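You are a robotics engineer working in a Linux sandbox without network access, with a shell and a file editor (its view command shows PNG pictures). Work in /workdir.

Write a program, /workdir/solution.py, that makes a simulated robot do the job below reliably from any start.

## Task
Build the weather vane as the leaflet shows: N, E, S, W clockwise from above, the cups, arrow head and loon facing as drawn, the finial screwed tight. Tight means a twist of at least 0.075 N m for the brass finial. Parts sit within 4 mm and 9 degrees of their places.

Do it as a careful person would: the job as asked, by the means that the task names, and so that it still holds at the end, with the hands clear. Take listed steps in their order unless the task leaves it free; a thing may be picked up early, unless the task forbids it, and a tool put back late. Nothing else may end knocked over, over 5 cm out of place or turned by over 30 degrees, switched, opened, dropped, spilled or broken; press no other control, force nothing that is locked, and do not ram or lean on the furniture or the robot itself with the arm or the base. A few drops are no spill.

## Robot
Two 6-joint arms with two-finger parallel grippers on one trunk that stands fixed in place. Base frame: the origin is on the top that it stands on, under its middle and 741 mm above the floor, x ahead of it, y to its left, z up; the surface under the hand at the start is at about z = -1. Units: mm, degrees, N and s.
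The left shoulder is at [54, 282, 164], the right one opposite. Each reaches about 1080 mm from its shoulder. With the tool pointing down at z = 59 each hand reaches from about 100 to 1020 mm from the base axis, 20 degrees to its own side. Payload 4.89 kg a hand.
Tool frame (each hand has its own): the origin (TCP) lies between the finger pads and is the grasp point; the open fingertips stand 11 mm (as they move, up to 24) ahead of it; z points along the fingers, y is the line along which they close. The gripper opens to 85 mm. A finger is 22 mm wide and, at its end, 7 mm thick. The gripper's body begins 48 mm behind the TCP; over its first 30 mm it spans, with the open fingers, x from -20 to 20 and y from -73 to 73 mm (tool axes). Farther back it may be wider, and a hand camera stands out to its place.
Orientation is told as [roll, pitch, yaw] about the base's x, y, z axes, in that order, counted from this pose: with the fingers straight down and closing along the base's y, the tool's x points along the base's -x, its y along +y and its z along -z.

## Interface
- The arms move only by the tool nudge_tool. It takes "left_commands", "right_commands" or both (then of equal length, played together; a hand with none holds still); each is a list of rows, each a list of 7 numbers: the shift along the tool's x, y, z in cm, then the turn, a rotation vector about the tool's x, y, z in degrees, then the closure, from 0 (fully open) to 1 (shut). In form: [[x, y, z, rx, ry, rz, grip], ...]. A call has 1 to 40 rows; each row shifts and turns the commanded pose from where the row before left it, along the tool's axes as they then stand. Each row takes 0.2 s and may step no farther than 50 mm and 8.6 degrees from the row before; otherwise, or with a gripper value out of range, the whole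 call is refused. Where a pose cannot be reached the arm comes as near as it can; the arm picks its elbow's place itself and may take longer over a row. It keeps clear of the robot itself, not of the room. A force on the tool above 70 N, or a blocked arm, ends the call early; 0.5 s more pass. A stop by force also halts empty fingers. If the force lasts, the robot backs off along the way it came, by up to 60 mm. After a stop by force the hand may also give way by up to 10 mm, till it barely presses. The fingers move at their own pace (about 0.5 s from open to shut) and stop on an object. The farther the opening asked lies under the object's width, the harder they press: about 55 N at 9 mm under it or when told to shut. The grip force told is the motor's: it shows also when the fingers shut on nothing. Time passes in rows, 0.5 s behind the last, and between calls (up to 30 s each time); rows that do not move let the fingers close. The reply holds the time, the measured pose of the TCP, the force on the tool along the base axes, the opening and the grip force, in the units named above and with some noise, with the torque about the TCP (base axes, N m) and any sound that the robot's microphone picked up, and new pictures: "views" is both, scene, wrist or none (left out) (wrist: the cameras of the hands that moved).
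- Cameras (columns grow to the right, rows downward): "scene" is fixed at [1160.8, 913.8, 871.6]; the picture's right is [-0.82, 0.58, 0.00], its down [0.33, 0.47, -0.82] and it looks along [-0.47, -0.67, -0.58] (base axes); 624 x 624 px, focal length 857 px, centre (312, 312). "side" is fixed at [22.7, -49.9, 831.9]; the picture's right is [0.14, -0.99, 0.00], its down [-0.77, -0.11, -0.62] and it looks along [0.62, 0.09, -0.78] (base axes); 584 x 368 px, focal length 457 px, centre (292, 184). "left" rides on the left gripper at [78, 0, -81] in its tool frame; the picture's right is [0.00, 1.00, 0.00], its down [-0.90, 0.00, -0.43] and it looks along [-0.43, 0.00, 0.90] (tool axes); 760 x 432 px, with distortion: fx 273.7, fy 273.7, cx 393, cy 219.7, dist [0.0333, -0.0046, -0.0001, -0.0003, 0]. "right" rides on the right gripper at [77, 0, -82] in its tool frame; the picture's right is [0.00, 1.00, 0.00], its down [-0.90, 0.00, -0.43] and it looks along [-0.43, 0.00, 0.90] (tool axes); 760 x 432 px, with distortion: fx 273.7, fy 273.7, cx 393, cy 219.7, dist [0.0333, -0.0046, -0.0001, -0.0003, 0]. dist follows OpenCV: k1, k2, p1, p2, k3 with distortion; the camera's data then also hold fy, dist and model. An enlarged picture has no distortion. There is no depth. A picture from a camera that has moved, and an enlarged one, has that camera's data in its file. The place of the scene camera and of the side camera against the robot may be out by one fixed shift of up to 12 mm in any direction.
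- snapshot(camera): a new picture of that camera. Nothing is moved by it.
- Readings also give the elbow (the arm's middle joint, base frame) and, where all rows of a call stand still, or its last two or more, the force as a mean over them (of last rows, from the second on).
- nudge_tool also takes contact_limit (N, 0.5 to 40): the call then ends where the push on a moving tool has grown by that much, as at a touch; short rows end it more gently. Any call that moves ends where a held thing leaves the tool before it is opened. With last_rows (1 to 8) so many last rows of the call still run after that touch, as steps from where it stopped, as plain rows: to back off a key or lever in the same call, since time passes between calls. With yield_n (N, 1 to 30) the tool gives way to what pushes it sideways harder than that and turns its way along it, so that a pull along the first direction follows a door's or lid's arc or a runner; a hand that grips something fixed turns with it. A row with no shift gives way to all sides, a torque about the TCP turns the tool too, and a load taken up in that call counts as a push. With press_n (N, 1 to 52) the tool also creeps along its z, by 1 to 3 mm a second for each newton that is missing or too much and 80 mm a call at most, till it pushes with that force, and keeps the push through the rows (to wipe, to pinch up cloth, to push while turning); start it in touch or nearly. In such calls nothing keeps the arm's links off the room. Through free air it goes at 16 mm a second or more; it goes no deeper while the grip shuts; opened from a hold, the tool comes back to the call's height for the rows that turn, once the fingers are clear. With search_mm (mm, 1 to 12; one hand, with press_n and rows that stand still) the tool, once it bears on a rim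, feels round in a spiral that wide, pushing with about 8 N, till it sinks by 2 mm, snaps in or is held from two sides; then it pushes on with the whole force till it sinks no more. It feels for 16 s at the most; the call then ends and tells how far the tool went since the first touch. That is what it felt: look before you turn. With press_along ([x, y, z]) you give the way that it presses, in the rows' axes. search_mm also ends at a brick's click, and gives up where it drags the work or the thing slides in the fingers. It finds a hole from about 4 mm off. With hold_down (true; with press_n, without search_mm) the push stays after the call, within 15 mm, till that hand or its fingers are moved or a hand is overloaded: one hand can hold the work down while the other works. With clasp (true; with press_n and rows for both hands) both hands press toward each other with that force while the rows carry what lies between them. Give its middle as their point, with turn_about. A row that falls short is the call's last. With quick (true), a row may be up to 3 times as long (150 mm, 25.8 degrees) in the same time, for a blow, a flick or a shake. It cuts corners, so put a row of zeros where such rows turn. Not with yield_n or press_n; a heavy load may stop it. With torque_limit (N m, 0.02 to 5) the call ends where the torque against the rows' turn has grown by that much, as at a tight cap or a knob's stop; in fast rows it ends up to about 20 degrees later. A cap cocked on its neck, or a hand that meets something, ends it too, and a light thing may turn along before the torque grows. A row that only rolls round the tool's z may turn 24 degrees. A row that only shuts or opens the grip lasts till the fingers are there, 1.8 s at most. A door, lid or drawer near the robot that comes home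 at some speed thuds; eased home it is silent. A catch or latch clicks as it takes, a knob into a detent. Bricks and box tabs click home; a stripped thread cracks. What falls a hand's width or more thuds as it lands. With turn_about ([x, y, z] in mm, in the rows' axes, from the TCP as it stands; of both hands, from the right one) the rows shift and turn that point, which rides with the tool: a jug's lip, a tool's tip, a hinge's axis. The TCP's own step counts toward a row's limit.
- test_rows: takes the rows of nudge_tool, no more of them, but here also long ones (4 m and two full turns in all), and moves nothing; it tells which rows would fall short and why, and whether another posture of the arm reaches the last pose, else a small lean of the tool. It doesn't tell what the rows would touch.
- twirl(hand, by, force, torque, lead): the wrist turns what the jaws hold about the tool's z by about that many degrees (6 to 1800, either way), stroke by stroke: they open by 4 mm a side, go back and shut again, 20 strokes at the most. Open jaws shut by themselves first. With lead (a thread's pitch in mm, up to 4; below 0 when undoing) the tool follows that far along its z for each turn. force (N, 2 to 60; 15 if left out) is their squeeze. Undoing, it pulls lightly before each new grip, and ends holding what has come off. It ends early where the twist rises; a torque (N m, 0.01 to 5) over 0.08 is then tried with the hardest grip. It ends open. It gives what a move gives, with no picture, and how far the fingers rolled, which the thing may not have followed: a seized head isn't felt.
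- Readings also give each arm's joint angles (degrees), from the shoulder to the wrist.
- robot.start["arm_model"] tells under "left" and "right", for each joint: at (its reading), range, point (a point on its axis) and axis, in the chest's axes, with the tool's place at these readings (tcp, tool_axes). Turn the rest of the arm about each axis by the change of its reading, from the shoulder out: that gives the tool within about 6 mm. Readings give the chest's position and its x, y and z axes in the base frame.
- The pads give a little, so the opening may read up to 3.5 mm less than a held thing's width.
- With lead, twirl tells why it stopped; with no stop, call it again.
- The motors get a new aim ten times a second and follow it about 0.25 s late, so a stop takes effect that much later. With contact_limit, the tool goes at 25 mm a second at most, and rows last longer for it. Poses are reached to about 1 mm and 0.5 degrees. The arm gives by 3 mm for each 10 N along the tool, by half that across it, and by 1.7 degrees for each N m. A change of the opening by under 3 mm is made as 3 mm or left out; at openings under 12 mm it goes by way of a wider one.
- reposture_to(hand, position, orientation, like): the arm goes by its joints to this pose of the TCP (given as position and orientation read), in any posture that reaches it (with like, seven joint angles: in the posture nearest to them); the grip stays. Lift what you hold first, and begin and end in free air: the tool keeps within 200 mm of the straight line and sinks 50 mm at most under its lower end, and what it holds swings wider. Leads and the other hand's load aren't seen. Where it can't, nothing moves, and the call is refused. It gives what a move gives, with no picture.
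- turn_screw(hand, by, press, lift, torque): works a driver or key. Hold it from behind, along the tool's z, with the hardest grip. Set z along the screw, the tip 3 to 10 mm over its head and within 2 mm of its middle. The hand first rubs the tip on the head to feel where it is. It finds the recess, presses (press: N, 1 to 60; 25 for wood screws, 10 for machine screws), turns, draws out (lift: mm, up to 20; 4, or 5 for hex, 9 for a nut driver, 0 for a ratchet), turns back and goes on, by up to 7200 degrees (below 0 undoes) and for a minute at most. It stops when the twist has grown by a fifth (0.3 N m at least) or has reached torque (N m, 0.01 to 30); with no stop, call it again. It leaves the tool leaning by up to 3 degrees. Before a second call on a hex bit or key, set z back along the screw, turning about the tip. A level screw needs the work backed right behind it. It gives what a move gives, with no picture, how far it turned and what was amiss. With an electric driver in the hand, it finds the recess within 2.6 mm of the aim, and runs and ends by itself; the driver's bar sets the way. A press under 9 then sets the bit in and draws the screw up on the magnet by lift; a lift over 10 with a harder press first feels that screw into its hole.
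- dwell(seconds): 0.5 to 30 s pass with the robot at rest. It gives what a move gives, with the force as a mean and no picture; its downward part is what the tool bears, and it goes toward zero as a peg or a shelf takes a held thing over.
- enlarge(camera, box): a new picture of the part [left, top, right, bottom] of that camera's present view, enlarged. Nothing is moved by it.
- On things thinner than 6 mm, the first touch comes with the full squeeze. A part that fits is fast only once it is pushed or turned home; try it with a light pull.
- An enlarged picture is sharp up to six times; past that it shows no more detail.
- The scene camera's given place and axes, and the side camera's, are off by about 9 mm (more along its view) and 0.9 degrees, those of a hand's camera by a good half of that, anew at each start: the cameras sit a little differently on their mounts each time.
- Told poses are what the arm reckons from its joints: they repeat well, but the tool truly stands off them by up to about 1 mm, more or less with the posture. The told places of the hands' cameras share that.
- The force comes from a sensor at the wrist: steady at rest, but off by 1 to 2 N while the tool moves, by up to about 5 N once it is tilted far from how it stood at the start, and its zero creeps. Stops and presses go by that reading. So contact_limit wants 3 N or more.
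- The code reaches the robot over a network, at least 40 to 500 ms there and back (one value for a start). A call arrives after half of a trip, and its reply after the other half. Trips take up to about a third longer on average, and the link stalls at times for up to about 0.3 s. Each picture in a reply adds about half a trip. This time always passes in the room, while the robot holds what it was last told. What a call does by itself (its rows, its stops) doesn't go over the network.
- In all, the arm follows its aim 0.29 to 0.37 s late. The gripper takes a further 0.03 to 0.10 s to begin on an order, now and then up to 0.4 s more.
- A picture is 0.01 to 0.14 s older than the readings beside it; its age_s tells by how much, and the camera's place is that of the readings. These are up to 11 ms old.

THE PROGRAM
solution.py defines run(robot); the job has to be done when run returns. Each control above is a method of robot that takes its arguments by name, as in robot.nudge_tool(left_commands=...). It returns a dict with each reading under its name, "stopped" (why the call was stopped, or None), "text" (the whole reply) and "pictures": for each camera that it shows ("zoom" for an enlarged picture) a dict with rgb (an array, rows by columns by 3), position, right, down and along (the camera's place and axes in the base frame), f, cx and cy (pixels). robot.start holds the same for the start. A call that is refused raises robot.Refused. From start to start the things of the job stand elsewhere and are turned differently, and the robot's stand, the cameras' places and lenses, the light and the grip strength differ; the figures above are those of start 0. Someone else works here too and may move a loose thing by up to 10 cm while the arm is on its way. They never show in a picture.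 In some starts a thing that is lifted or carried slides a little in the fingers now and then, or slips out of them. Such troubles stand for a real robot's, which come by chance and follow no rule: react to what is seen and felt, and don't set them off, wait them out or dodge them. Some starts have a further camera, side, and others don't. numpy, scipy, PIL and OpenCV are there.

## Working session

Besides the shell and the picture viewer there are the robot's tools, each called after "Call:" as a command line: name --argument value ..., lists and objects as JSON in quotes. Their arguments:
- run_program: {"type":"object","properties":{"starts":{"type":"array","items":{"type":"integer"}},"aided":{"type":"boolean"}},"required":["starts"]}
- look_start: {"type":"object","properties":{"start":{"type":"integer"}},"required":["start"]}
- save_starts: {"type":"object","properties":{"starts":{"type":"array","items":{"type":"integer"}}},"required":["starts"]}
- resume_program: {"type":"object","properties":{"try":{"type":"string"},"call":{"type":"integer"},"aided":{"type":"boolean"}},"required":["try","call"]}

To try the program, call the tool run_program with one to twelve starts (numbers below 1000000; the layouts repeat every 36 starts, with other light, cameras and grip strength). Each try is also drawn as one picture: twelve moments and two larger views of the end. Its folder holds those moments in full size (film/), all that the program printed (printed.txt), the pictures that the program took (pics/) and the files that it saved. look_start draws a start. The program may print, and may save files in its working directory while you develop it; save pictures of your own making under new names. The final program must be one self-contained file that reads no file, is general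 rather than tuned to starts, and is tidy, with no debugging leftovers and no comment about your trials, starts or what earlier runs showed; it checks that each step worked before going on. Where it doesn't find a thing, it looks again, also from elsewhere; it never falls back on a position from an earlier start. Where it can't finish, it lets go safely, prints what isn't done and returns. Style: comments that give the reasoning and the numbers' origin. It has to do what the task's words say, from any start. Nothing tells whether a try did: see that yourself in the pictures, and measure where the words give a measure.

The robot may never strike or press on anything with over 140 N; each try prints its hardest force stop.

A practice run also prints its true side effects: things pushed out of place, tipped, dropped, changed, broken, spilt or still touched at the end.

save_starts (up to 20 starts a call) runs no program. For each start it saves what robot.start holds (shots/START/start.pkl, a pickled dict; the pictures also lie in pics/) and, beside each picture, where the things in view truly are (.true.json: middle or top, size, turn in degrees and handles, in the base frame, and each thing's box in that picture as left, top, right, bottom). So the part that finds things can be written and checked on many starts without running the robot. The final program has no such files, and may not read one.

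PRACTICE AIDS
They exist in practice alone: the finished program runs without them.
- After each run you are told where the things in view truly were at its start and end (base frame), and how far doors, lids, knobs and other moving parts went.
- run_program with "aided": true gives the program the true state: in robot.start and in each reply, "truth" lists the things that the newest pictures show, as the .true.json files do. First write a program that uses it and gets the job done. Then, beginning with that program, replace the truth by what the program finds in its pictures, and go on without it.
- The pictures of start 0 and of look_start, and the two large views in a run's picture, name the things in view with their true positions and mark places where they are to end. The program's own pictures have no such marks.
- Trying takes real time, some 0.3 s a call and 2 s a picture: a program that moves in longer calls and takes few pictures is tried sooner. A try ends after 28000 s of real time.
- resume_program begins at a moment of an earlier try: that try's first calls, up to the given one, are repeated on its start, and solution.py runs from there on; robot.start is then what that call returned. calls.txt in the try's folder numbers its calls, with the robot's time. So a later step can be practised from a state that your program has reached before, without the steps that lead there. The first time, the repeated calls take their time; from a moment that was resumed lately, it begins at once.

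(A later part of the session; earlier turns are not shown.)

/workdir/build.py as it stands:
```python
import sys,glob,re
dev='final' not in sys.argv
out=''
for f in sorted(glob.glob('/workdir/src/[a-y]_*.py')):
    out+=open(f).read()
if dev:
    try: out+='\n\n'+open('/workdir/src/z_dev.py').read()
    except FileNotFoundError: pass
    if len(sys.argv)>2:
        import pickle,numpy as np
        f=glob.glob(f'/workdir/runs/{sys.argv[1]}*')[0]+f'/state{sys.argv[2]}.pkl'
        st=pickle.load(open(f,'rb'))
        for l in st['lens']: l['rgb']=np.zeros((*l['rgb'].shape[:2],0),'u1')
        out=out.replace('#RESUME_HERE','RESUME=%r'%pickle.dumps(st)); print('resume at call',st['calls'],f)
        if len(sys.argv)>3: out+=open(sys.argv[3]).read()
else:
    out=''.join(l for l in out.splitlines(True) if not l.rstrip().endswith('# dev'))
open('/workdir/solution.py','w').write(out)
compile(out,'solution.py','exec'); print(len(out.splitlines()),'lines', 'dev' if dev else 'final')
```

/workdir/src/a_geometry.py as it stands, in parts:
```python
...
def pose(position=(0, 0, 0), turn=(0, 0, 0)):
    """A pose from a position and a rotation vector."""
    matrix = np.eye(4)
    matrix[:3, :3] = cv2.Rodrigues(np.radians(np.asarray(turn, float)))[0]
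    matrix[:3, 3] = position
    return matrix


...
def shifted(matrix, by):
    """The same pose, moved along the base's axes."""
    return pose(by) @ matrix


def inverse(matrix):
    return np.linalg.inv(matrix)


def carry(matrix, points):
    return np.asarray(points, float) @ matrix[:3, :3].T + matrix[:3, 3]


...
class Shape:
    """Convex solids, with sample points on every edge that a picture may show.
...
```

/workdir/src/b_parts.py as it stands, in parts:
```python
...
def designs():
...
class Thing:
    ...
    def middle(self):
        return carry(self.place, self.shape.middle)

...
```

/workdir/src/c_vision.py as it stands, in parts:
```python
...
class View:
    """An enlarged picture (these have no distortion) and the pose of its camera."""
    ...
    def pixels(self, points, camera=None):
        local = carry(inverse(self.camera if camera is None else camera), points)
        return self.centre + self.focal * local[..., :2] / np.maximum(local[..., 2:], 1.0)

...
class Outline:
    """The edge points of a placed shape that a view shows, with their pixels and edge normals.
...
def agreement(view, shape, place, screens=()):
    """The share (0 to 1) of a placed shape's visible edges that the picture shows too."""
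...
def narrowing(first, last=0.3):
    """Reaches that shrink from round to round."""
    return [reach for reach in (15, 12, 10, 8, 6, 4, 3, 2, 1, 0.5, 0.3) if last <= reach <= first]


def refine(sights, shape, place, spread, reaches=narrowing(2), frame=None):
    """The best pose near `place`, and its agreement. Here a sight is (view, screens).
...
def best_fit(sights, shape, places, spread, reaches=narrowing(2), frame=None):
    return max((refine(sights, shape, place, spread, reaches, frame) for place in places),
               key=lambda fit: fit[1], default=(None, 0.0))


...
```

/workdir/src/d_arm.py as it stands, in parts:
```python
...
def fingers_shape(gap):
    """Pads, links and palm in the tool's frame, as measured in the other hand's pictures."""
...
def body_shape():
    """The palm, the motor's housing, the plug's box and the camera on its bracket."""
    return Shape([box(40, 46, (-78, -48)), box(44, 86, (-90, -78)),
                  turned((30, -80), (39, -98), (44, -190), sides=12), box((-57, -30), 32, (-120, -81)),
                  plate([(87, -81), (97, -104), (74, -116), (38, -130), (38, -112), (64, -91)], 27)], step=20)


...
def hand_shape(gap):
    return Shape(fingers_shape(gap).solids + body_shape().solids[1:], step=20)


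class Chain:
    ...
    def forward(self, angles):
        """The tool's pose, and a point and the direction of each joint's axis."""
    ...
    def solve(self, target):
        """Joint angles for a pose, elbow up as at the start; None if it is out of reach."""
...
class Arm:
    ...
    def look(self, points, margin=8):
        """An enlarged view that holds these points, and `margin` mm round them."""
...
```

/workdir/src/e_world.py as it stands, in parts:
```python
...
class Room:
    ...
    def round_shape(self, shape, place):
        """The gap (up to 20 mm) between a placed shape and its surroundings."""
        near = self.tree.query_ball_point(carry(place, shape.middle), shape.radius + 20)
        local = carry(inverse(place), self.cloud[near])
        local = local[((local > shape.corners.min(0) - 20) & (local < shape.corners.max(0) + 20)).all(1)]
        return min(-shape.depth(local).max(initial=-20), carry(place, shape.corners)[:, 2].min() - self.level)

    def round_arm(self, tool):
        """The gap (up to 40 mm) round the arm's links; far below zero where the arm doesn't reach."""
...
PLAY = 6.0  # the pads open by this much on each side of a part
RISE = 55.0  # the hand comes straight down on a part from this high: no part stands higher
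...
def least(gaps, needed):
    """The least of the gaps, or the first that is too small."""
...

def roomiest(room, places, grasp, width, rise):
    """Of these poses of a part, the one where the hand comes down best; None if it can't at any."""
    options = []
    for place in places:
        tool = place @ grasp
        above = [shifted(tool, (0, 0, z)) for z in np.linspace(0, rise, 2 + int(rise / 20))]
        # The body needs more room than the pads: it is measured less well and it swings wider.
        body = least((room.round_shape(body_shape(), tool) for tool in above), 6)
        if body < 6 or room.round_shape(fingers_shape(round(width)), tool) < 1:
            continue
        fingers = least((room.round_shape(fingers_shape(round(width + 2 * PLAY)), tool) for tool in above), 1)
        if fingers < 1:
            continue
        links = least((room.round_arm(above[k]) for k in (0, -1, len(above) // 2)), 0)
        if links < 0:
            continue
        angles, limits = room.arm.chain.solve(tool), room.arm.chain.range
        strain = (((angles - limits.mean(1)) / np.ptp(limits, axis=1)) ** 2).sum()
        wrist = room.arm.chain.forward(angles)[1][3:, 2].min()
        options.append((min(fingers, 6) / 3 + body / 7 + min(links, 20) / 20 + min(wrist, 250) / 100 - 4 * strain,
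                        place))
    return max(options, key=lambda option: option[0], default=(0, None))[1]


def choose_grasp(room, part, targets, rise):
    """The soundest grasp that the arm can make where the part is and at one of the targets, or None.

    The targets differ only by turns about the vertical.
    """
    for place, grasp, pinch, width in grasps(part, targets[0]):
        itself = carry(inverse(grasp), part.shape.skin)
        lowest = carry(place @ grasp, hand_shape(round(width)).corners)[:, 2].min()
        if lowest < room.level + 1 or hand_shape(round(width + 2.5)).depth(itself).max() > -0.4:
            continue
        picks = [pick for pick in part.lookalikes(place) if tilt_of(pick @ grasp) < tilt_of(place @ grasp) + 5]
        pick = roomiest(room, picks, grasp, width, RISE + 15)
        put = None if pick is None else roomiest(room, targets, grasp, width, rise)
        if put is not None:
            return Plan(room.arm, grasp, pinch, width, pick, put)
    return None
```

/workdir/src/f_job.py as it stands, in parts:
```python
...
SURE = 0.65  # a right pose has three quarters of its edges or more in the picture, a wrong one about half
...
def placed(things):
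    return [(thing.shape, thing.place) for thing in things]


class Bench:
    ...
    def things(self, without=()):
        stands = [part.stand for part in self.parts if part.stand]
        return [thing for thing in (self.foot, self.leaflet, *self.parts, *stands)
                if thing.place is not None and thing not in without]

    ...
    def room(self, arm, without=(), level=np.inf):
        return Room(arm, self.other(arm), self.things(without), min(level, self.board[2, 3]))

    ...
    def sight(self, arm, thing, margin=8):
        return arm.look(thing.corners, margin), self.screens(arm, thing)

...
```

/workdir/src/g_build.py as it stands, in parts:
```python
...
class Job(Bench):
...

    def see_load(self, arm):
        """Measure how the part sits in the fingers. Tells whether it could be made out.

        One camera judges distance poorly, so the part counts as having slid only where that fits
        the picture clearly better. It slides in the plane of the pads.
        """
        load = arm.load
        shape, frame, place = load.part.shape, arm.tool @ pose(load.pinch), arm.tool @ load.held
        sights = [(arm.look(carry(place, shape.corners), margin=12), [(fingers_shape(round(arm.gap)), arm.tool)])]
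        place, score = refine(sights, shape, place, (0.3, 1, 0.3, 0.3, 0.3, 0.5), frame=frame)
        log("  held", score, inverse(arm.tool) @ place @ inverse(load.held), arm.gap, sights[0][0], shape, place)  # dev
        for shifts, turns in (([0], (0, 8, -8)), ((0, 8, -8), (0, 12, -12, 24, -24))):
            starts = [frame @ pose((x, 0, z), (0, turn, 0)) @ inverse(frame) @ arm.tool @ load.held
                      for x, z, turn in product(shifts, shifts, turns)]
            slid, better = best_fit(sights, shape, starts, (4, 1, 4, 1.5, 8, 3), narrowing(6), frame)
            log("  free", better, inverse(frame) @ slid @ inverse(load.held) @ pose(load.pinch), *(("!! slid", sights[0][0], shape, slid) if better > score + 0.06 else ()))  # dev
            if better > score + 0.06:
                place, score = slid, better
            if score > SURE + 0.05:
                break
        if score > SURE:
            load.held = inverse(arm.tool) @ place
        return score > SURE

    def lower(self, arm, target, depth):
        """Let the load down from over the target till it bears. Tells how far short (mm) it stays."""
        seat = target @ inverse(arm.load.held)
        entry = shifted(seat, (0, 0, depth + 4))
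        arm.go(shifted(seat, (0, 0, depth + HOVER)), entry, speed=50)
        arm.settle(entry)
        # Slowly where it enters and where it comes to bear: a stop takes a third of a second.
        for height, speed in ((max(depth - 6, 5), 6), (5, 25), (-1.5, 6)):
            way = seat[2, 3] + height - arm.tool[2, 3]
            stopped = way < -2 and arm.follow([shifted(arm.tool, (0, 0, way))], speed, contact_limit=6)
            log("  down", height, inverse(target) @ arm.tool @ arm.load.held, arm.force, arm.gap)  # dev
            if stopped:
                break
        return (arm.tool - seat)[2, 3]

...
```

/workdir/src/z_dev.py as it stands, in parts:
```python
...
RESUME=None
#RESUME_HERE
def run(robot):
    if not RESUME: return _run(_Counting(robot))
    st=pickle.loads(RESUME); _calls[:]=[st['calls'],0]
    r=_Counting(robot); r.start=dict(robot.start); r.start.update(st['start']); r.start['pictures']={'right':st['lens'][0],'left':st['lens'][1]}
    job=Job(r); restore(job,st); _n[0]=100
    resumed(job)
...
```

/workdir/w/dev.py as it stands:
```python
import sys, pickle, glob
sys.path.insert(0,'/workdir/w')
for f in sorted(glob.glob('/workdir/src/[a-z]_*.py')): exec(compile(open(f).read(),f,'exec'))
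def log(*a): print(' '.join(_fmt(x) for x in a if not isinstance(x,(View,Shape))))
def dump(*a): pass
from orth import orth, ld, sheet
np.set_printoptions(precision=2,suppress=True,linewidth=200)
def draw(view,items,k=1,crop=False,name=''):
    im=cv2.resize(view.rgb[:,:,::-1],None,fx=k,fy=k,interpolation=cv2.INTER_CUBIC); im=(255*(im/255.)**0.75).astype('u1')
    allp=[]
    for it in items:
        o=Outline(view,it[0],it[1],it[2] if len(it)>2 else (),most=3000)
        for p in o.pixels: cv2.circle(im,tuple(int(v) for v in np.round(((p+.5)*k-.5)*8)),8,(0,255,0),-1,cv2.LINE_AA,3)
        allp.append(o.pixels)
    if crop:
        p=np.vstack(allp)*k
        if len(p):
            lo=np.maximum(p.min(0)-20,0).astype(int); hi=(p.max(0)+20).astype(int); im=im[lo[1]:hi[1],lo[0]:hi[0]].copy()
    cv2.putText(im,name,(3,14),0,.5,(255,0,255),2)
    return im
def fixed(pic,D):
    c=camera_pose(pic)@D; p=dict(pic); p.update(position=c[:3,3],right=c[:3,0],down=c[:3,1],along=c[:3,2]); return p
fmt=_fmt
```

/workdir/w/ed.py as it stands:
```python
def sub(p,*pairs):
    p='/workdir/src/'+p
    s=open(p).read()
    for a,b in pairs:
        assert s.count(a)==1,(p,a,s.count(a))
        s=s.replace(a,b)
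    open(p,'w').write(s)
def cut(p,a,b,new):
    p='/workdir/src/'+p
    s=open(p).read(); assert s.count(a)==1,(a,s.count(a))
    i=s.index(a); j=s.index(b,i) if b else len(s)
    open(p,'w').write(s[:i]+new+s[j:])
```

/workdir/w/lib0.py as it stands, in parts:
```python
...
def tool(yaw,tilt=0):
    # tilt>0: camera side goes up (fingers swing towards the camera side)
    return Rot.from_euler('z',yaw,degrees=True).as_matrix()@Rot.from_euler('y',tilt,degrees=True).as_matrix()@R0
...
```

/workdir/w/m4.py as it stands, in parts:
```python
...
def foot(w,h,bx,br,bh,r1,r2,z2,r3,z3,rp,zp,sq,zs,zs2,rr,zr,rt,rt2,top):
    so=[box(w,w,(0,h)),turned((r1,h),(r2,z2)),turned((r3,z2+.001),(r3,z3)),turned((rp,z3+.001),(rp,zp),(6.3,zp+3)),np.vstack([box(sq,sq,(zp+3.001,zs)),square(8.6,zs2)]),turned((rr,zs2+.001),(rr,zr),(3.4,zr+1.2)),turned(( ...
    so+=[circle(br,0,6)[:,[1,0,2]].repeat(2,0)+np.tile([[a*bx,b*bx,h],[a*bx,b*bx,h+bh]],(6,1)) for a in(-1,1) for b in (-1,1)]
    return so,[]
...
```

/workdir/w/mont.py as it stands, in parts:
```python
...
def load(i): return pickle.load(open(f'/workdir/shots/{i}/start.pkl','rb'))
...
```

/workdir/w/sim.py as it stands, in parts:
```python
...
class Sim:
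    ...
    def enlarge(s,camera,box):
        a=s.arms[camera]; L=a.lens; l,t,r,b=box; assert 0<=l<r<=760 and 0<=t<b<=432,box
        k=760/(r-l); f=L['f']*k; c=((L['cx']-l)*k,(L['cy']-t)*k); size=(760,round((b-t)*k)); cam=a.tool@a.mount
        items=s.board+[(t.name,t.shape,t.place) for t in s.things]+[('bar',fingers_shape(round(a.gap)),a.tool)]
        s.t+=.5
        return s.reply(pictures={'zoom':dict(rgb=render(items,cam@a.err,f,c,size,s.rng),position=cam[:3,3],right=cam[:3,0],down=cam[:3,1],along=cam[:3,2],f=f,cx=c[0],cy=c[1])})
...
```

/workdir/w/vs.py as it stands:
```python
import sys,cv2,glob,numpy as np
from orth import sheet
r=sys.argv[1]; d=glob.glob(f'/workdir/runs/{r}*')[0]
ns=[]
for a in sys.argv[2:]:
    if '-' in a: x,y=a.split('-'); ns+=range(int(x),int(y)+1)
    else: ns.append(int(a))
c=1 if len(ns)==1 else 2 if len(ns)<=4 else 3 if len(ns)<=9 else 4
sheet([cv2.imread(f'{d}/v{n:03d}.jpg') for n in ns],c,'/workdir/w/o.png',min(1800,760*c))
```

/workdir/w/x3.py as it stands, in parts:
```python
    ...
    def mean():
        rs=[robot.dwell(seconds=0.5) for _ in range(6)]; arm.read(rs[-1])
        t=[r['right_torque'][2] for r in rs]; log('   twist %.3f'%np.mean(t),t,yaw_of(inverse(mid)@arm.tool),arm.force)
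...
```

```bash
cd /workdir/w && cat > t20.py <<'E'
from dev import *
import re
def getview(d,n):
    v,p=pickle.load(open(f'{d}/v{n:03d}.pkl','rb')); V=View.__new__(View); V.__dict__.update(v); V._edges={}; return V,p
if __name__=='__main__':
  for run in sys.argv[1:]:
    d=glob.glob(f'/workdir/runs/{run}*')[0]; st=pickle.load(open(sorted(glob.glob(d+'/state*.pkl'))[0],'rb')); s=st['scale']
    D={x.name:x for x in designs()}
    for l in open(d+'/log.txt'):
        m=re.match(r'plan (.*) (left|right) tilts.*pinch (.*)',l)
        if m: name,side,pinch=m[1],m[2],eval(m[3])
        m=re.match(r'  held (\S+) .*\) (\S+) #(\d+)',l)
        if m:
            V,p=getview(d,int(m[3])); place=p[-1]; tool=V.told@inverse(st['mount'][side=='left']); sh=Shape(D[name].solids,D[name].rims,s)
            frame=tool@pose(pinch); sights=[(V,[(fingers_shape(round(float(m[2]))),tool)])]; out=[]
            for shifts,turns in (([0],(0,8,-8)),((0,8,-8),(0,12,-12,24,-24))):
                starts=[frame@pose((x,0,z),(0,t,0))@inverse(frame)@place for x,z,t in product(shifts,shifts,turns)]
                sl,b=best_fit(sights,sh,starts,(4,1,4,1.5,8,3),narrowing(6),frame); out.append('%.2f '%b+fmt(inverse(frame)@sl@inverse(place)@frame))
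            print('%-10s'%name,m[1],*out,m[3])
E
python3 t20.py 021_start68 > /tmp/a.txt & python3 t20.py 021_start48 > /tmp/b.txt; wait; cat /tmp/a.txt /tmp/b.txt
```

```text
skirt      0.96 0.96 (0.2 -0.0 -0.3 |0.2 0.1 0.2) 0.96 (0.2 -0.0 -0.3 |0.2 0.1 0.2) 9
large ball 0.93 0.93 (0.3 -0.0 -0.3 |-0.0 -0.0 -0.1) 0.93 (0.2 0.0 -0.3 |-0.0 0.0 -0.1) 13
cross      0.90 0.91 (-0.0 0.0 -0.0 |0.0 0.3 0.0) 0.91 (0.2 0.0 -0.3 |0.0 0.1 0.0) 17
N          0.80 0.87 (0.4 0.1 -0.4 |0.5 0.3 -0.9) 0.87 (0.4 0.2 -0.4 |0.5 0.4 -1.1) 22
E          0.72 0.81 (0.3 0.3 -0.5 |0.2 -0.4 -1.6) 0.81 (0.2 0.3 -0.4 |0.2 -0.4 -1.8) 28
S          0.75 0.80 (0.8 -0.1 -1.1 |-0.1 -0.5 0.0) 0.80 (0.2 0.7 -0.5 |0.7 -0.5 -2.4) 35
W          0.83 0.79 (0.2 -0.0 -0.4 |-0.1 0.4 0.1) 0.83 (0.0 0.1 0.0 |0.5 0.8 -0.8) 45
sleeve     0.94 0.94 (-2.3 0.1 1.8 |0.0 -3.0 0.0) 0.97 (-3.6 0.2 0.9 |-0.3 -13.1 -0.7) 50
rotor      0.94 0.94 (0.0 0.0 -0.0 |0.0 -0.0 0.0) 0.94 (0.0 0.0 0.0 |0.0 -0.0 0.0) 55
cup        0.89 0.92 (0.6 0.1 -0.9 |0.5 -13.3 0.8) 0.96 (-0.1 0.1 -0.8 |0.4 -25.2 -0.9) 60
cup        0.94 0.95 (1.0 0.1 -1.0 |0.6 -1.5 0.4) 0.97 (0.7 0.1 -1.0 |0.7 -21.4 0.3) 66
cup        0.91 0.91 (-0.2 -0.1 0.3 |0.1 -0.6 0.8) 0.94 (-0.4 0.1 -0.1 |-1.2 -21.6 0.7) 72
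small ball 0.93 0.93 (-0.0 0.0 0.1 |0.0 0.6 0.5) 0.93 (-0.0 0.0 0.0 |0.0 0.6 0.5) 77
ring       0.88 0.88 (-0.9 -0.0 1.1 |-0.0 -1.3 0.0) 0.88 (-0.9 -0.0 1.1 |-0.0 -1.3 0.0) 81
bar        0.92 0.93 (0.1 0.0 0.1 |0.0 0.1 0.0) 0.93 (0.3 0.0 -0.1 |0.0 -0.2 0.0) 85
loon       0.87 0.87 (0.3 0.0 -0.4 |0.0 -0.2 -0.0) 0.88 (1.8 -0.3 -11.0 |-0.3 -15.6 0.4) 90
arrow      0.93 0.95 (-1.4 0.0 1.6 |0.4 -0.4 -0.4) 0.96 (-1.8 -0.0 2.1 |0.3 -0.4 -0.5) 96
finial     0.88 0.88 (-0.0 0.0 -0.0 |-0.0 -0.2 0.1) 0.88 (0.1 -0.0 -0.2 |0.0 -0.2 0.2) 102
skirt      0.96 0.96 (-0.1 0.0 0.1 |-0.0 0.2 0.1) 0.96 (-0.1 0.0 0.1 |-0.0 0.2 0.1) 9
large ball 0.94 0.93 (-0.1 -0.0 0.2 |0.0 0.0 0.0) 0.94 (-0.1 -0.0 0.2 |0.0 0.1 -0.0) 13
cross      0.94 0.94 (-0.1 0.0 0.2 |-0.0 -0.1 -0.0) 0.94 (0.1 -0.0 -0.0 |-0.0 -0.3 -0.0) 17
N          0.88 0.88 (-0.7 0.1 1.0 |-0.1 0.4 -0.8) 0.88 (-0.9 0.2 1.2 |-0.1 0.4 -0.8) 22
E          0.86 0.88 (0.7 -0.5 -1.0 |0.0 -1.8 0.0) 0.87 (-0.8 -0.3 1.1 |0.1 0.0 -0.7) 28
S          0.78 0.86 (-0.0 -0.3 -0.2 |0.1 -1.2 -0.3) 0.87 (0.1 -0.3 -0.3 |-0.1 -1.3 -0.3) 34
W          0.85 0.86 (-0.2 0.5 0.4 |0.5 0.2 -2.0) 0.86 (-0.2 0.5 0.4 |0.5 0.2 -2.0) 40
sleeve     0.92 0.94 (-1.8 -0.0 2.0 |0.1 0.8 -0.1) 0.97 (-4.3 0.3 1.8 |-0.3 -12.0 -0.6) 45
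rotor      0.95 0.95 (0.0 0.0 -0.1 |0.0 0.1 0.0) 0.95 (0.0 0.0 -0.1 |0.0 0.1 0.0) 50
cup        0.89 0.91 (-0.3 -0.0 -0.1 |-0.0 -12.7 0.1) 0.97 (-0.7 -0.0 -0.1 |0.2 -23.8 -0.0) 55
cup        0.89 0.90 (0.6 0.1 -0.7 |0.4 -1.2 0.3) 0.96 (-0.7 -0.0 -0.3 |-0.5 -25.5 0.7) 61
cup        0.91 0.91 (0.2 -0.0 -0.3 |0.1 -1.0 -0.1) 0.95 (-1.3 -0.1 0.1 |-0.6 -28.0 1.3) 67
small ball 0.89 0.89 (0.1 0.0 -0.0 |-0.1 0.6 -0.1) 0.89 (0.0 0.0 0.0 |-0.1 0.6 -0.1) 72
ring       0.90 0.92 (-0.7 0.1 0.9 |-0.1 -1.0 -0.4) 0.92 (-0.6 0.1 0.7 |-0.1 -0.9 -0.4) 76
bar        0.91 0.91 (-0.0 -0.0 0.1 |0.1 -0.0 0.0) 0.91 (-0.0 -0.0 0.1 |0.1 -0.0 0.0) 80
loon       0.86 0.86 (-0.6 0.1 -1.6 |0.0 -5.6 0.0) 0.88 (0.9 0.1 -7.3 |-0.6 -5.8 -0.3) 85
arrow      0.94 0.94 (-0.8 0.1 1.0 |0.2 0.2 -0.2) 0.94 (-1.5 0.1 1.7 |0.3 0.1 -0.2) 91
finial     0.89 0.89 (-0.3 0.0 0.4 |0.0 0.0 0.1) 0.89 (-0.2 0.0 0.2 |-0.0 -0.0 0.0) 97
```

```bash
cd /workdir/w && python3 vs.py 021_start48 22 34 45 55 76 85 91 97 72
```

```text
(no output)
```

View /workdir/w/o.png

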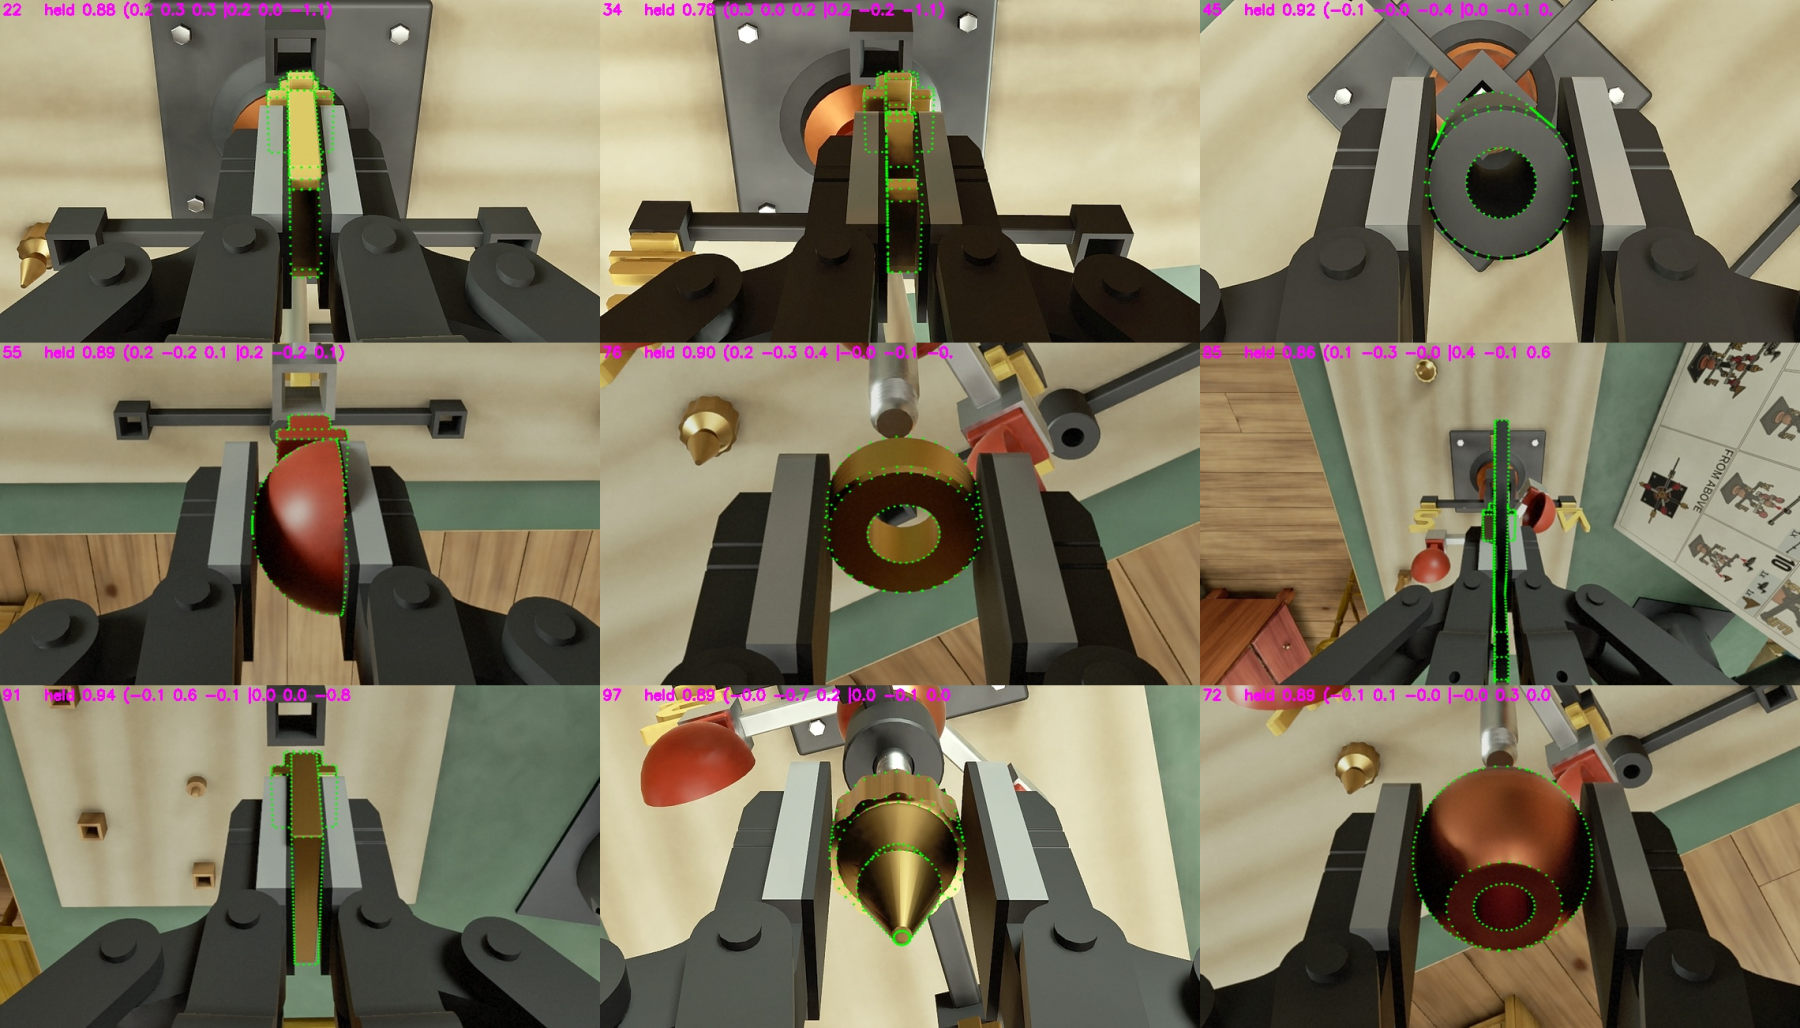

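```bash
cd /workdir/w && cat > t21.py <<'E'
from t20 import *
d='/workdir/runs/021_start48'; D={x.name:x for x in designs()}
ims=[]
for n,name in((76,'ring'),(97,'finial')):
    V,p=getview(d,n); sh=Shape(D[name].solids,D[name].rims,.973)
    o=Outline(V,sh,p[-1],most=3000); print(np.unique(sh.points[:,2].round(1),return_counts=True)); print(np.unique(o.points[:,2].round(1),return_counts=True))
E
python3 t21.py
```

```text
(array([0. , 0.7, 2.2, 3.6, 5. , 6.5, 7.2, 7.5, 7.8]), array([72, 36, 36, 36, 36, 36, 36, 36, 72]))
(array([0. , 0.7, 2.2, 3.6, 5. , 6.5, 7.2, 7.8]), array([16,  2,  2,  2,  2,  2, 36, 72]))
(array([ 0. ,  0.8,  2.3,  3.9,  5.4,  7. ,  8.6, 10.1, 10.9, 11.3, 12.1, 12.9, 13.7, 14.5, 14.9, 15.6, 17. , 18.5, 19.9, 20.6, 21.3, 22.6, 24. , 25.3, 26.7, 28. , 29.4, 30.7, 32. , 33.4, 34.1]), array([36, 36, 36, 36, 36, 36, 36, 36, 72, 36, 36, 36, 36, 36, 72, 36, 36, 36, 36, 36, 36, 36, 36, 36, 36, 36, 36, 36, 36, 36, 36]))
(array([ 0. ,  0.8,  2.3,  3.9,  5.4,  7. ,  8.6, 10.1, 10.9, 14.9, 15.6, 17. , 18.5, 19.9, 20.6, 21.3, 22.6, 24. , 25.3, 26.7, 28. , 29.4, 30.7, 32. , 33.4, 34.1]), array([16,  2,  2,  2,  2,  2,  2,  2, 58, 22,  2,  2,  2,  2, 25,  2,  2,  2,  2,  2,  2,  2,  2,  2,  2, 36]))
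```

```bash
cd /workdir/w && python3 - <<'E'
from ed import *
cut('e_world.py','def roomiest(','def choose_grasp','''def ways_down(room, places, grasp, width, rise):
    """Those of a part's poses at which the hand can come down to this grasp, as (merit, pose)."""
    for place in places:
        tool = place @ grasp
        above = [shifted(tool, (0, 0, z)) for z in np.linspace(0, rise, 2 + int(rise / 20))]
        # The body needs more room than the pads: it is measured less well and it swings wider.
        if room.round_shape(fingers_shape(round(width)), tool) < 1:
            continue
        body = least((room.round_shape(body_shape(), tool) for tool in above), 6)
        if body < 6:
            continue
        fingers = least((room.round_shape(fingers_shape(round(width + 2 * PLAY)), tool) for tool in above), 1)
        if fingers < 1:
            continue
        links = least((room.round_arm(above[k]) for k in (0, -1, len(above) // 2)), 0)
        if links < 0:
            continue
        angles, limits = room.arm.chain.solve(tool), room.arm.chain.range
        strain = (((angles - limits.mean(1)) / np.ptp(limits, axis=1)) ** 2).sum()
        wrist = room.arm.chain.forward(angles)[1][3:, 2].min()
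        yield min(fingers, 6) / 3 + body / 7 + min(links, 20) / 20 + min(wrist, 250) / 100 - 4 * strain, place


''')
sub('e_world.py',('''        pick = roomiest(room, picks, grasp, width, RISE + 15)
        put = None if pick is None else roomiest(room, targets, grasp, width, rise)
        if put is not None:
''','''        ends = [(room, targets, grasp, width, rise), (room, picks, grasp, width, RISE + 15)]
        if all(any(ways_down(*end)) for end in ends):
            put, pick = (max(ways_down(*end), key=lambda way: way[0])[1] for end in ends)
'''))
cut('g_build.py','    def see_load(','    def lower(','''    def side_sight(self, arm, shape, place):
        """A sight of the load from the parked hand, as a list: empty if too little of it shows."""
        other = self.other(arm)
        hand = [(hand_shape(round(arm.gap)), arm.tool), (shape, place)]
        view, screens = self.sight(other, self.foot)
        # So far off, a tenth of a degree makes a millimetre. The foot tells how that camera really points.
        seen, score = refine([(view, screens + hand)], self.foot.shape, self.foot.place,
                             (1, 1, 1, 0.3, 0.3, 0.3), narrowing(6, 0.5), view.camera)
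        log("  aim", score, inverse(self.foot.place) @ seen, view, self.foot.shape, seen)  # dev
        view = other.look(carry(place, shape.corners), margin=20)
        view.camera = self.foot.place @ inverse(seen) @ view.camera
        screens = hand[:1] + placed(thing for thing in self.things() if thing.middle[2] > self.board[2, 3] + RISE)
        scene(self, arm, shape, place)  # dev
        log("  side", Outline(view, shape, place, screens).shown, agreement(view, shape, place, screens), arm.gap, view, shape, arm.tool, place)  # dev
        return [(view, screens)] if score > SURE and Outline(view, shape, place, screens).shown > 0.3 else []

    def see_load(self, arm):
        """Measure how the part sits in the fingers. Tells whether it could be made out.

        It slides in the plane of the pads, which the hand's own camera sees edge on; hence the
        second view. It counts as having slid only where that fits the pictures clearly better.
        """
        load = arm.load
        shape, frame, place = load.part.shape, arm.tool @ pose(load.pinch), arm.tool @ load.held
        sights = [(arm.look(carry(place, shape.corners), margin=12), [(fingers_shape(round(arm.gap)), arm.tool)])]
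        side = self.side_sight(arm, shape, place)
        place, score = refine(sights, shape, place, (0.3, 1, 0.3, 0.3, 0.3, 1), frame=frame)
        log("  held", score, inverse(arm.tool) @ place @ inverse(load.held), arm.gap, sights[0][0], shape, place)  # dev
        for shifts, turns in (([0], (0, 8, -8)), ((0, 8, -8), (0, 12, -12, 24, -24))):
            starts = [frame @ pose((x, 0, z), (0, turn, 0)) @ inverse(frame) @ arm.tool @ load.held
                      for x, z, turn in product(shifts, shifts, turns)]
            slid, better = best_fit(sights + side, shape, starts, (4, 1, 4, 1.5, 8, 3), narrowing(6), frame)
            as_held = np.mean([agreement(view, shape, place, screens) for view, screens in sights + side])
            log("  free", as_held, better, inverse(frame) @ slid @ inverse(load.held) @ pose(load.pinch), *(("!! slid", sights[0][0], shape, slid) if better > as_held + 0.06 else ()))  # dev
            if better > as_held + 0.06 and better > SURE:
                place, score = slid, better
            if score > SURE + 0.05:
                break
        if score > SURE - 0.05:
            load.held = inverse(arm.tool) @ place
        return score > SURE - 0.05

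''')
open('/workdir/src/z_dev.py','a').write('''def scene(job,arm,shape,place):
    if not SCENE: return
    L=SCENE[0]; V=View(L)
    for nm,sh,p in (('foot',job.foot.shape,job.foot.place),('load',shape,place)):
        px=V.pixels(carry(p,sh.corners)); e=max(np.ptp(px,axis=0).max()+50,104); c=np.clip((px.min(0)+px.max(0)-e)/2,0,624-e)
        v=View(job.robot.enlarge(camera='scene',box=[int(x) for x in (*c,*(c+e))])['pictures']['zoom']); log('  scene',nm,v,sh,p)
''')
sub('z_dev.py',("def run(robot):\n    if not RESUME: return","SCENE=[]\ndef run(robot):\n    if not RESUME: SCENE.append(robot.start['pictures']['scene'])\n    if not RESUME: return"))
E
(timeout 550 python3 sim.py 12 from=0 slide=0.5 & timeout 550 python3 sim.py 2 from=0; wait); grep "^plan\|aim\|side\|free\|SIM" /tmp/sim/12_0/log.txt | cut -c1-110 | head -70
```

```text
== /tmp/sim/2_0 OK calls 624 t 959 cpu 77
The finial is tight, at 0.20 N m.
== /tmp/sim/12_0 OK calls 744 t 1121 cpu 94
   slide skirt (-6.5 0.0 1.1 |0.0 -6.6 0.0)
   slide cross (-3.6 -0.0 -7.2 |0.0 5.2 0.0)
   HIT board 0.68
   HIT board 1.82
   HIT board 2.97
   slide N (0.5 -0.0 -2.3 |0.0 3.1 0.0)
   slide E (-4.0 -0.0 1.0 |0.0 5.3 0.0)
   slide W (0.5 0.0 1.9 |0.0 -1.0 0.0)
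   slide rotor (1.0 -0.0 4.9 |0.0 -4.4 0.0)
   slide cup (-0.5 -0.0 1.1 |0.0 -0.2 0.0)
   slide small ball (2.4 0.0 -0.0 |0.0 -8.6 0.0)
   slide ring (-1.3 0.0 -6.2 |0.0 -1.4 0.0)
   BAD turn at seat ring 21.30
   BAD turn at seat ring 21.30
   BAD turn at seat ring 15.21
   BAD turn at seat ring 15.21
   slide loon (2.3 -0.0 2.1 |0.0 -0.7 0.0)
Trying again, since the cross has slid too far in the fingers.
Trying again, since the cross has slid too far in the fingers.
Trying again, since the rotor isn't in the fingers as it was.
Trying again, since the rotor isn't in the fingers as it was.
Trying again, since the ring has slid too far in the fingers.
The finial is tight, at 0.20 N m.
plan skirt right tilts 50.00 50.00 cam 0.77 width 29.36 pinch [-4.0, 0.0, 19.06]
## SIM slide skirt (-6.5 0.0 1.1 |0.0 -6.6 0.0)
  aim 0.91 (0.1 -0.1 0.3 |-0.0 0.0 0.0) #4
  side 0.83 0.48 29.06 #5
  free 0.31 0.76 (-8.8 -0.1 0.7 |-0.1 -6.6 0.1) !! slid #7
plan large ball right tilts 50.00 50.00 cam 0.77 width 46.97 pinch [0.0, 0.0, 8.35]
  aim 0.92 (0.1 0.1 0.2 |-0.0 -0.0 -0.0) #11
  side 0.91 0.76 46.49 #12
  free 0.74 0.74 (0.0 0.0 -0.1 |-0.1 -0.0 -0.1)
plan cross right tilts 50.00 50.00 cam 0.77 width 44.23 pinch [-7.0, 0.0, 17.29]
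## SIM slide cross (-3.6 -0.0 -7.2 |0.0 5.2 0.0)
  aim 0.93 (0.0 0.1 0.3 |-0.0 -0.0 -0.0) #17
  side 0.74 0.24 43.98 #18
  free 0.17 0.75 (-2.1 0.0 -6.5 |0.0 5.3 -0.0) !! slid #20
  aim 0.92 (0.0 -0.0 0.3 |-0.0 0.0 0.0) #22
  side 0.71 0.77 43.98 #23
  free 0.76 0.77 (-0.1 -0.0 0.1 |-0.0 -0.0 0.0)
  aim 0.93 (0.0 -0.0 0.3 |-0.0 0.0 0.0) #25
  side 0.70 0.81 43.98 #26
  free 0.79 0.79 (-0.2 0.0 0.2 |-0.0 0.1 -0.0)
## SIM HIT board 0.68
## SIM HIT board 1.82
## SIM HIT board 2.97
plan cross right tilts 50.00 50.00 cam 0.77 width 44.23 pinch [-7.0, 0.0, 17.29]
  aim 0.92 (-0.0 0.1 0.3 |-0.0 0.0 0.0) #30
  side 0.74 0.78 43.98 #31
  free 0.78 0.78 (-0.1 0.0 0.2 |-0.0 0.1 -0.0)
plan N right tilts 0.00 0.20 cam 0.00 width 5.87 pinch [0.0, 0.0, 11.31]
## SIM slide N (0.5 -0.0 -2.3 |0.0 3.1 0.0)
  aim 0.95 (0.0 -0.0 0.2 |-0.0 -0.0 -0.0) #37
  side 0.33 0.71 5.57 #38
  free 0.80 0.85 (1.2 0.0 -2.4 |-0.1 3.1 -0.0)
plan E right tilts 0.00 0.97 cam 0.00 width 5.87 pinch [0.0, 0.0, 11.31]
## SIM slide E (-4.0 -0.0 1.0 |0.0 5.3 0.0)
  aim 0.92 (0.1 0.1 0.2 |-0.0 -0.0 -0.0) #45
  side 0.20 0.80 5.58 #46
  free 0.67 0.81 (-2.8 -0.0 0.7 |-0.0 5.2 -0.0) !! slid #48
plan S right tilts 0.00 0.12 cam 0.00 width 5.87 pinch [0.0, 0.0, 11.31]
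  aim 0.92 (0.1 0.2 0.2 |-0.0 -0.0 -0.0) #54
  side 0.46 0.78 5.58 #55
  free 0.79 0.78 (-0.0 0.0 0.1 |0.0 0.1 0.0)
plan W right tilts 0.00 1.22 cam 0.00 width 5.87 pinch [0.0, 0.0, 11.31]
## SIM slide W (0.5 0.0 1.9 |0.0 -1.0 0.0)
  aim 0.93 (0.1 0.1 0.2 |-0.0 -0.0 -0.0) #62
  side 0.31 0.82 5.57 #63
  free 0.85 0.87 (0.3 0.0 1.9 |-0.0 -0.9 -0.0)
plan sleeve right tilts 30.00 30.00 cam 0.50 width 21.53 pinch [0.0, 0.0, 11.08]
  aim 0.92 (0.0 0.1 0.2 |-0.0 -0.0 -0.0) #69
  side 0.79 0.82 21.15 #70
  free 0.78 0.78 (0.1 0.0 -0.1 |0.1 0.0 -0.1)
plan rotor left tilts 30.00 30.00 cam 0.50 width 23.48 pinch [0.0, 0.0, 17.47]
## SIM slide rotor (1.0 -0.0 4.9 |0.0 -4.4 0.0)
  aim 0.92 (-0.0 0.0 0.1 |0.0 -0.0 -0.0) #77
  side 0.68 0.23 23.18 #78
  free 0.39 0.61 (-0.3 0.0 4.8 |0.0 -4.5 0.0) !! slid #80
  free 0.39 0.61 (-0.4 0.0 4.8 |0.0 -4.4 0.0) !! slid #81
  aim 0.92 (-0.0 0.0 0.1 |0.0 -0.0 -0.0) #83
  side 0.68 0.23 23.18 #84
  free 0.39 0.61 (-0.3 0.0 4.8 |0.0 -4.4 0.0) !! slid #86
  free 0.39 0.61 (-0.4 0.0 4.8 |0.0 -4.4 0.0) !! slid #87
  aim 0.92 (-0.1 0.1 0.1 |0.0 -0.0 -0.0) #88
  side 0.66 0.32 23.18 #89
  free 0.51 0.81 (-0.4 0.0 4.8 |-0.0 -4.4 -0.0) !! slid #91
plan rotor left tilts 30.00 30.00 cam 0.50 width 23.48 pinch [0.0, 0.0, 17.47]
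  aim 0.92 (-0.1 0.1 0.1 |0.0 -0.0 -0.0) #94
  side 0.68 0.49 23.18 #95
  free 0.62 0.62 (0.1 0.0 -0.0 |0.0 -0.0 0.0)
plan cup left tilts 0.00 0.10 cam 0.00 width 16.64 pinch [0.0, 0.0, 11.26]
## SIM slide cup (-0.5 -0.0 1.1 |0.0 -0.2 0.0)
  aim 0.92 (-0.0 0.1 0.1 |0.0 -0.0 -0.0) #101
```

```bash
cd /workdir && python3 build.py && cd w && (nohup python3 sim.py '*range(36)' > /tmp/all36.txt 2>&1 &) ; (nohup sh -c 'sleep 200; top -b -n 1 | head -12' > /tmp/top.txt 2>&1 &)
```

```text
1857 lines dev
```

Call:
run_program --starts '[57]'

```text
start 57: the program ran to its end; ended at 2747 s after 1337 calls; force stops 0; side effects: none; picture: runs/023_start57/film.png
truly, at the start (base frame, mm): weather vane foot middle [482.0, -43.0, 119.0], turned 79.0 degrees; copper rain skirt middle [568.0, -344.0, 17.0], turned 79.0 degrees; large copper ball middle [585.0, -260.0, 25.0], turned 79.0 degrees; compass cross middle [407.0, -224.0, 14.0], turned 124.0 degrees; mast sleeve middle [502.0, -311.0, 31.0], turned 79.0 degrees; cup rotor middle [483.0, 162.0, 17.0], turned 79.0 degrees; small copper ball middle [586.0, 131.0, 19.0], turned 79.0 degrees; brass thrust ring middle [603.0, 216.0, 18.0], turned 79.0 degrees; vane bar middle [633.0, -74.0, 17.0], turned 79.0 degrees; north letter middle [409.0, -405.0, 34.0], turned 79.0 degrees; east letter middle [560.0, -436.0, 34.0], turned 79.0 degrees; south letter middle [485.0, -420.0, 34.0], turned 79.0 degrees; west letter middle [334.0, -390.0, 34.0], turned 79.0 degrees; wind cup middle [483.0, 338.0, 34.0], turned 79.0 degrees; wind cup middle [554.0, 323.0, 34.0], turned 79.0 degrees; wind cup middle [624.0, 309.0, 34.0], turned 79.0 degrees
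truly, at the end (base frame, mm): weather vane foot middle [482.0, -44.0, 119.0], turned 79.0 degrees; copper rain skirt middle [483.0, -44.0, 38.0], turned 86.0 degrees; large copper ball middle [483.0, -44.0, 65.0], turned 93.0 degrees; compass cross middle [482.0, -43.0, 90.0], turned 78.0 degrees; mast sleeve middle [502.0, -311.0, 31.0], turned 79.0 degrees; cup rotor middle [483.0, 162.0, 17.0], turned 79.0 degrees; small copper ball middle [586.0, 131.0, 19.0], turned 79.0 degrees; brass thrust ring middle [603.0, 216.0, 18.0], turned 79.0 degrees; vane bar middle [633.0, -74.0, 17.0], turned 79.0 degrees; north letter middle [413.0, -289.0, 32.0], turned 111.0 degrees; east letter middle [560.0, -436.0, 34.0], turned 79.0 degrees; south letter middle [485.0, -420.0, 34.0], turned 79.0 degrees; west letter middle [334.0, -390.0, 34.0], turned 79.0 degrees; wind cup middle [483.0, 338.0, 34.0], turned 79.0 degrees; wind cup middle [554.0, 323.0, 34.0], turned 79.0 degrees; wind cup middle [624.0, 309.0, 34.0], turned 79.0 degrees
Trying again, since the right arm was stopped: stopped in row 4 (right hand): the held thing left the tool; the commanded pose is now the measured one.
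Trying again, since the right arm was stopped: stopped in row 8 (right hand): the held thing left the tool; the commanded pose is now the measured one.
Trying again, since the N is not to be seen.
Trying again, since there is no way to grasp the N.
Trying again, since there is no way to grasp the N.
Trying again, since there is no way to grasp the N.
Trying again, since there is no way to grasp the N.
Trying again, since there is no way to grasp the N.
Stopped, since there is no way to grasp the N.
Not fitted: N, E, S, W, sleeve, rotor, cup, cup, cup, small ball, ring, bar, loon, arrow, finial.
```

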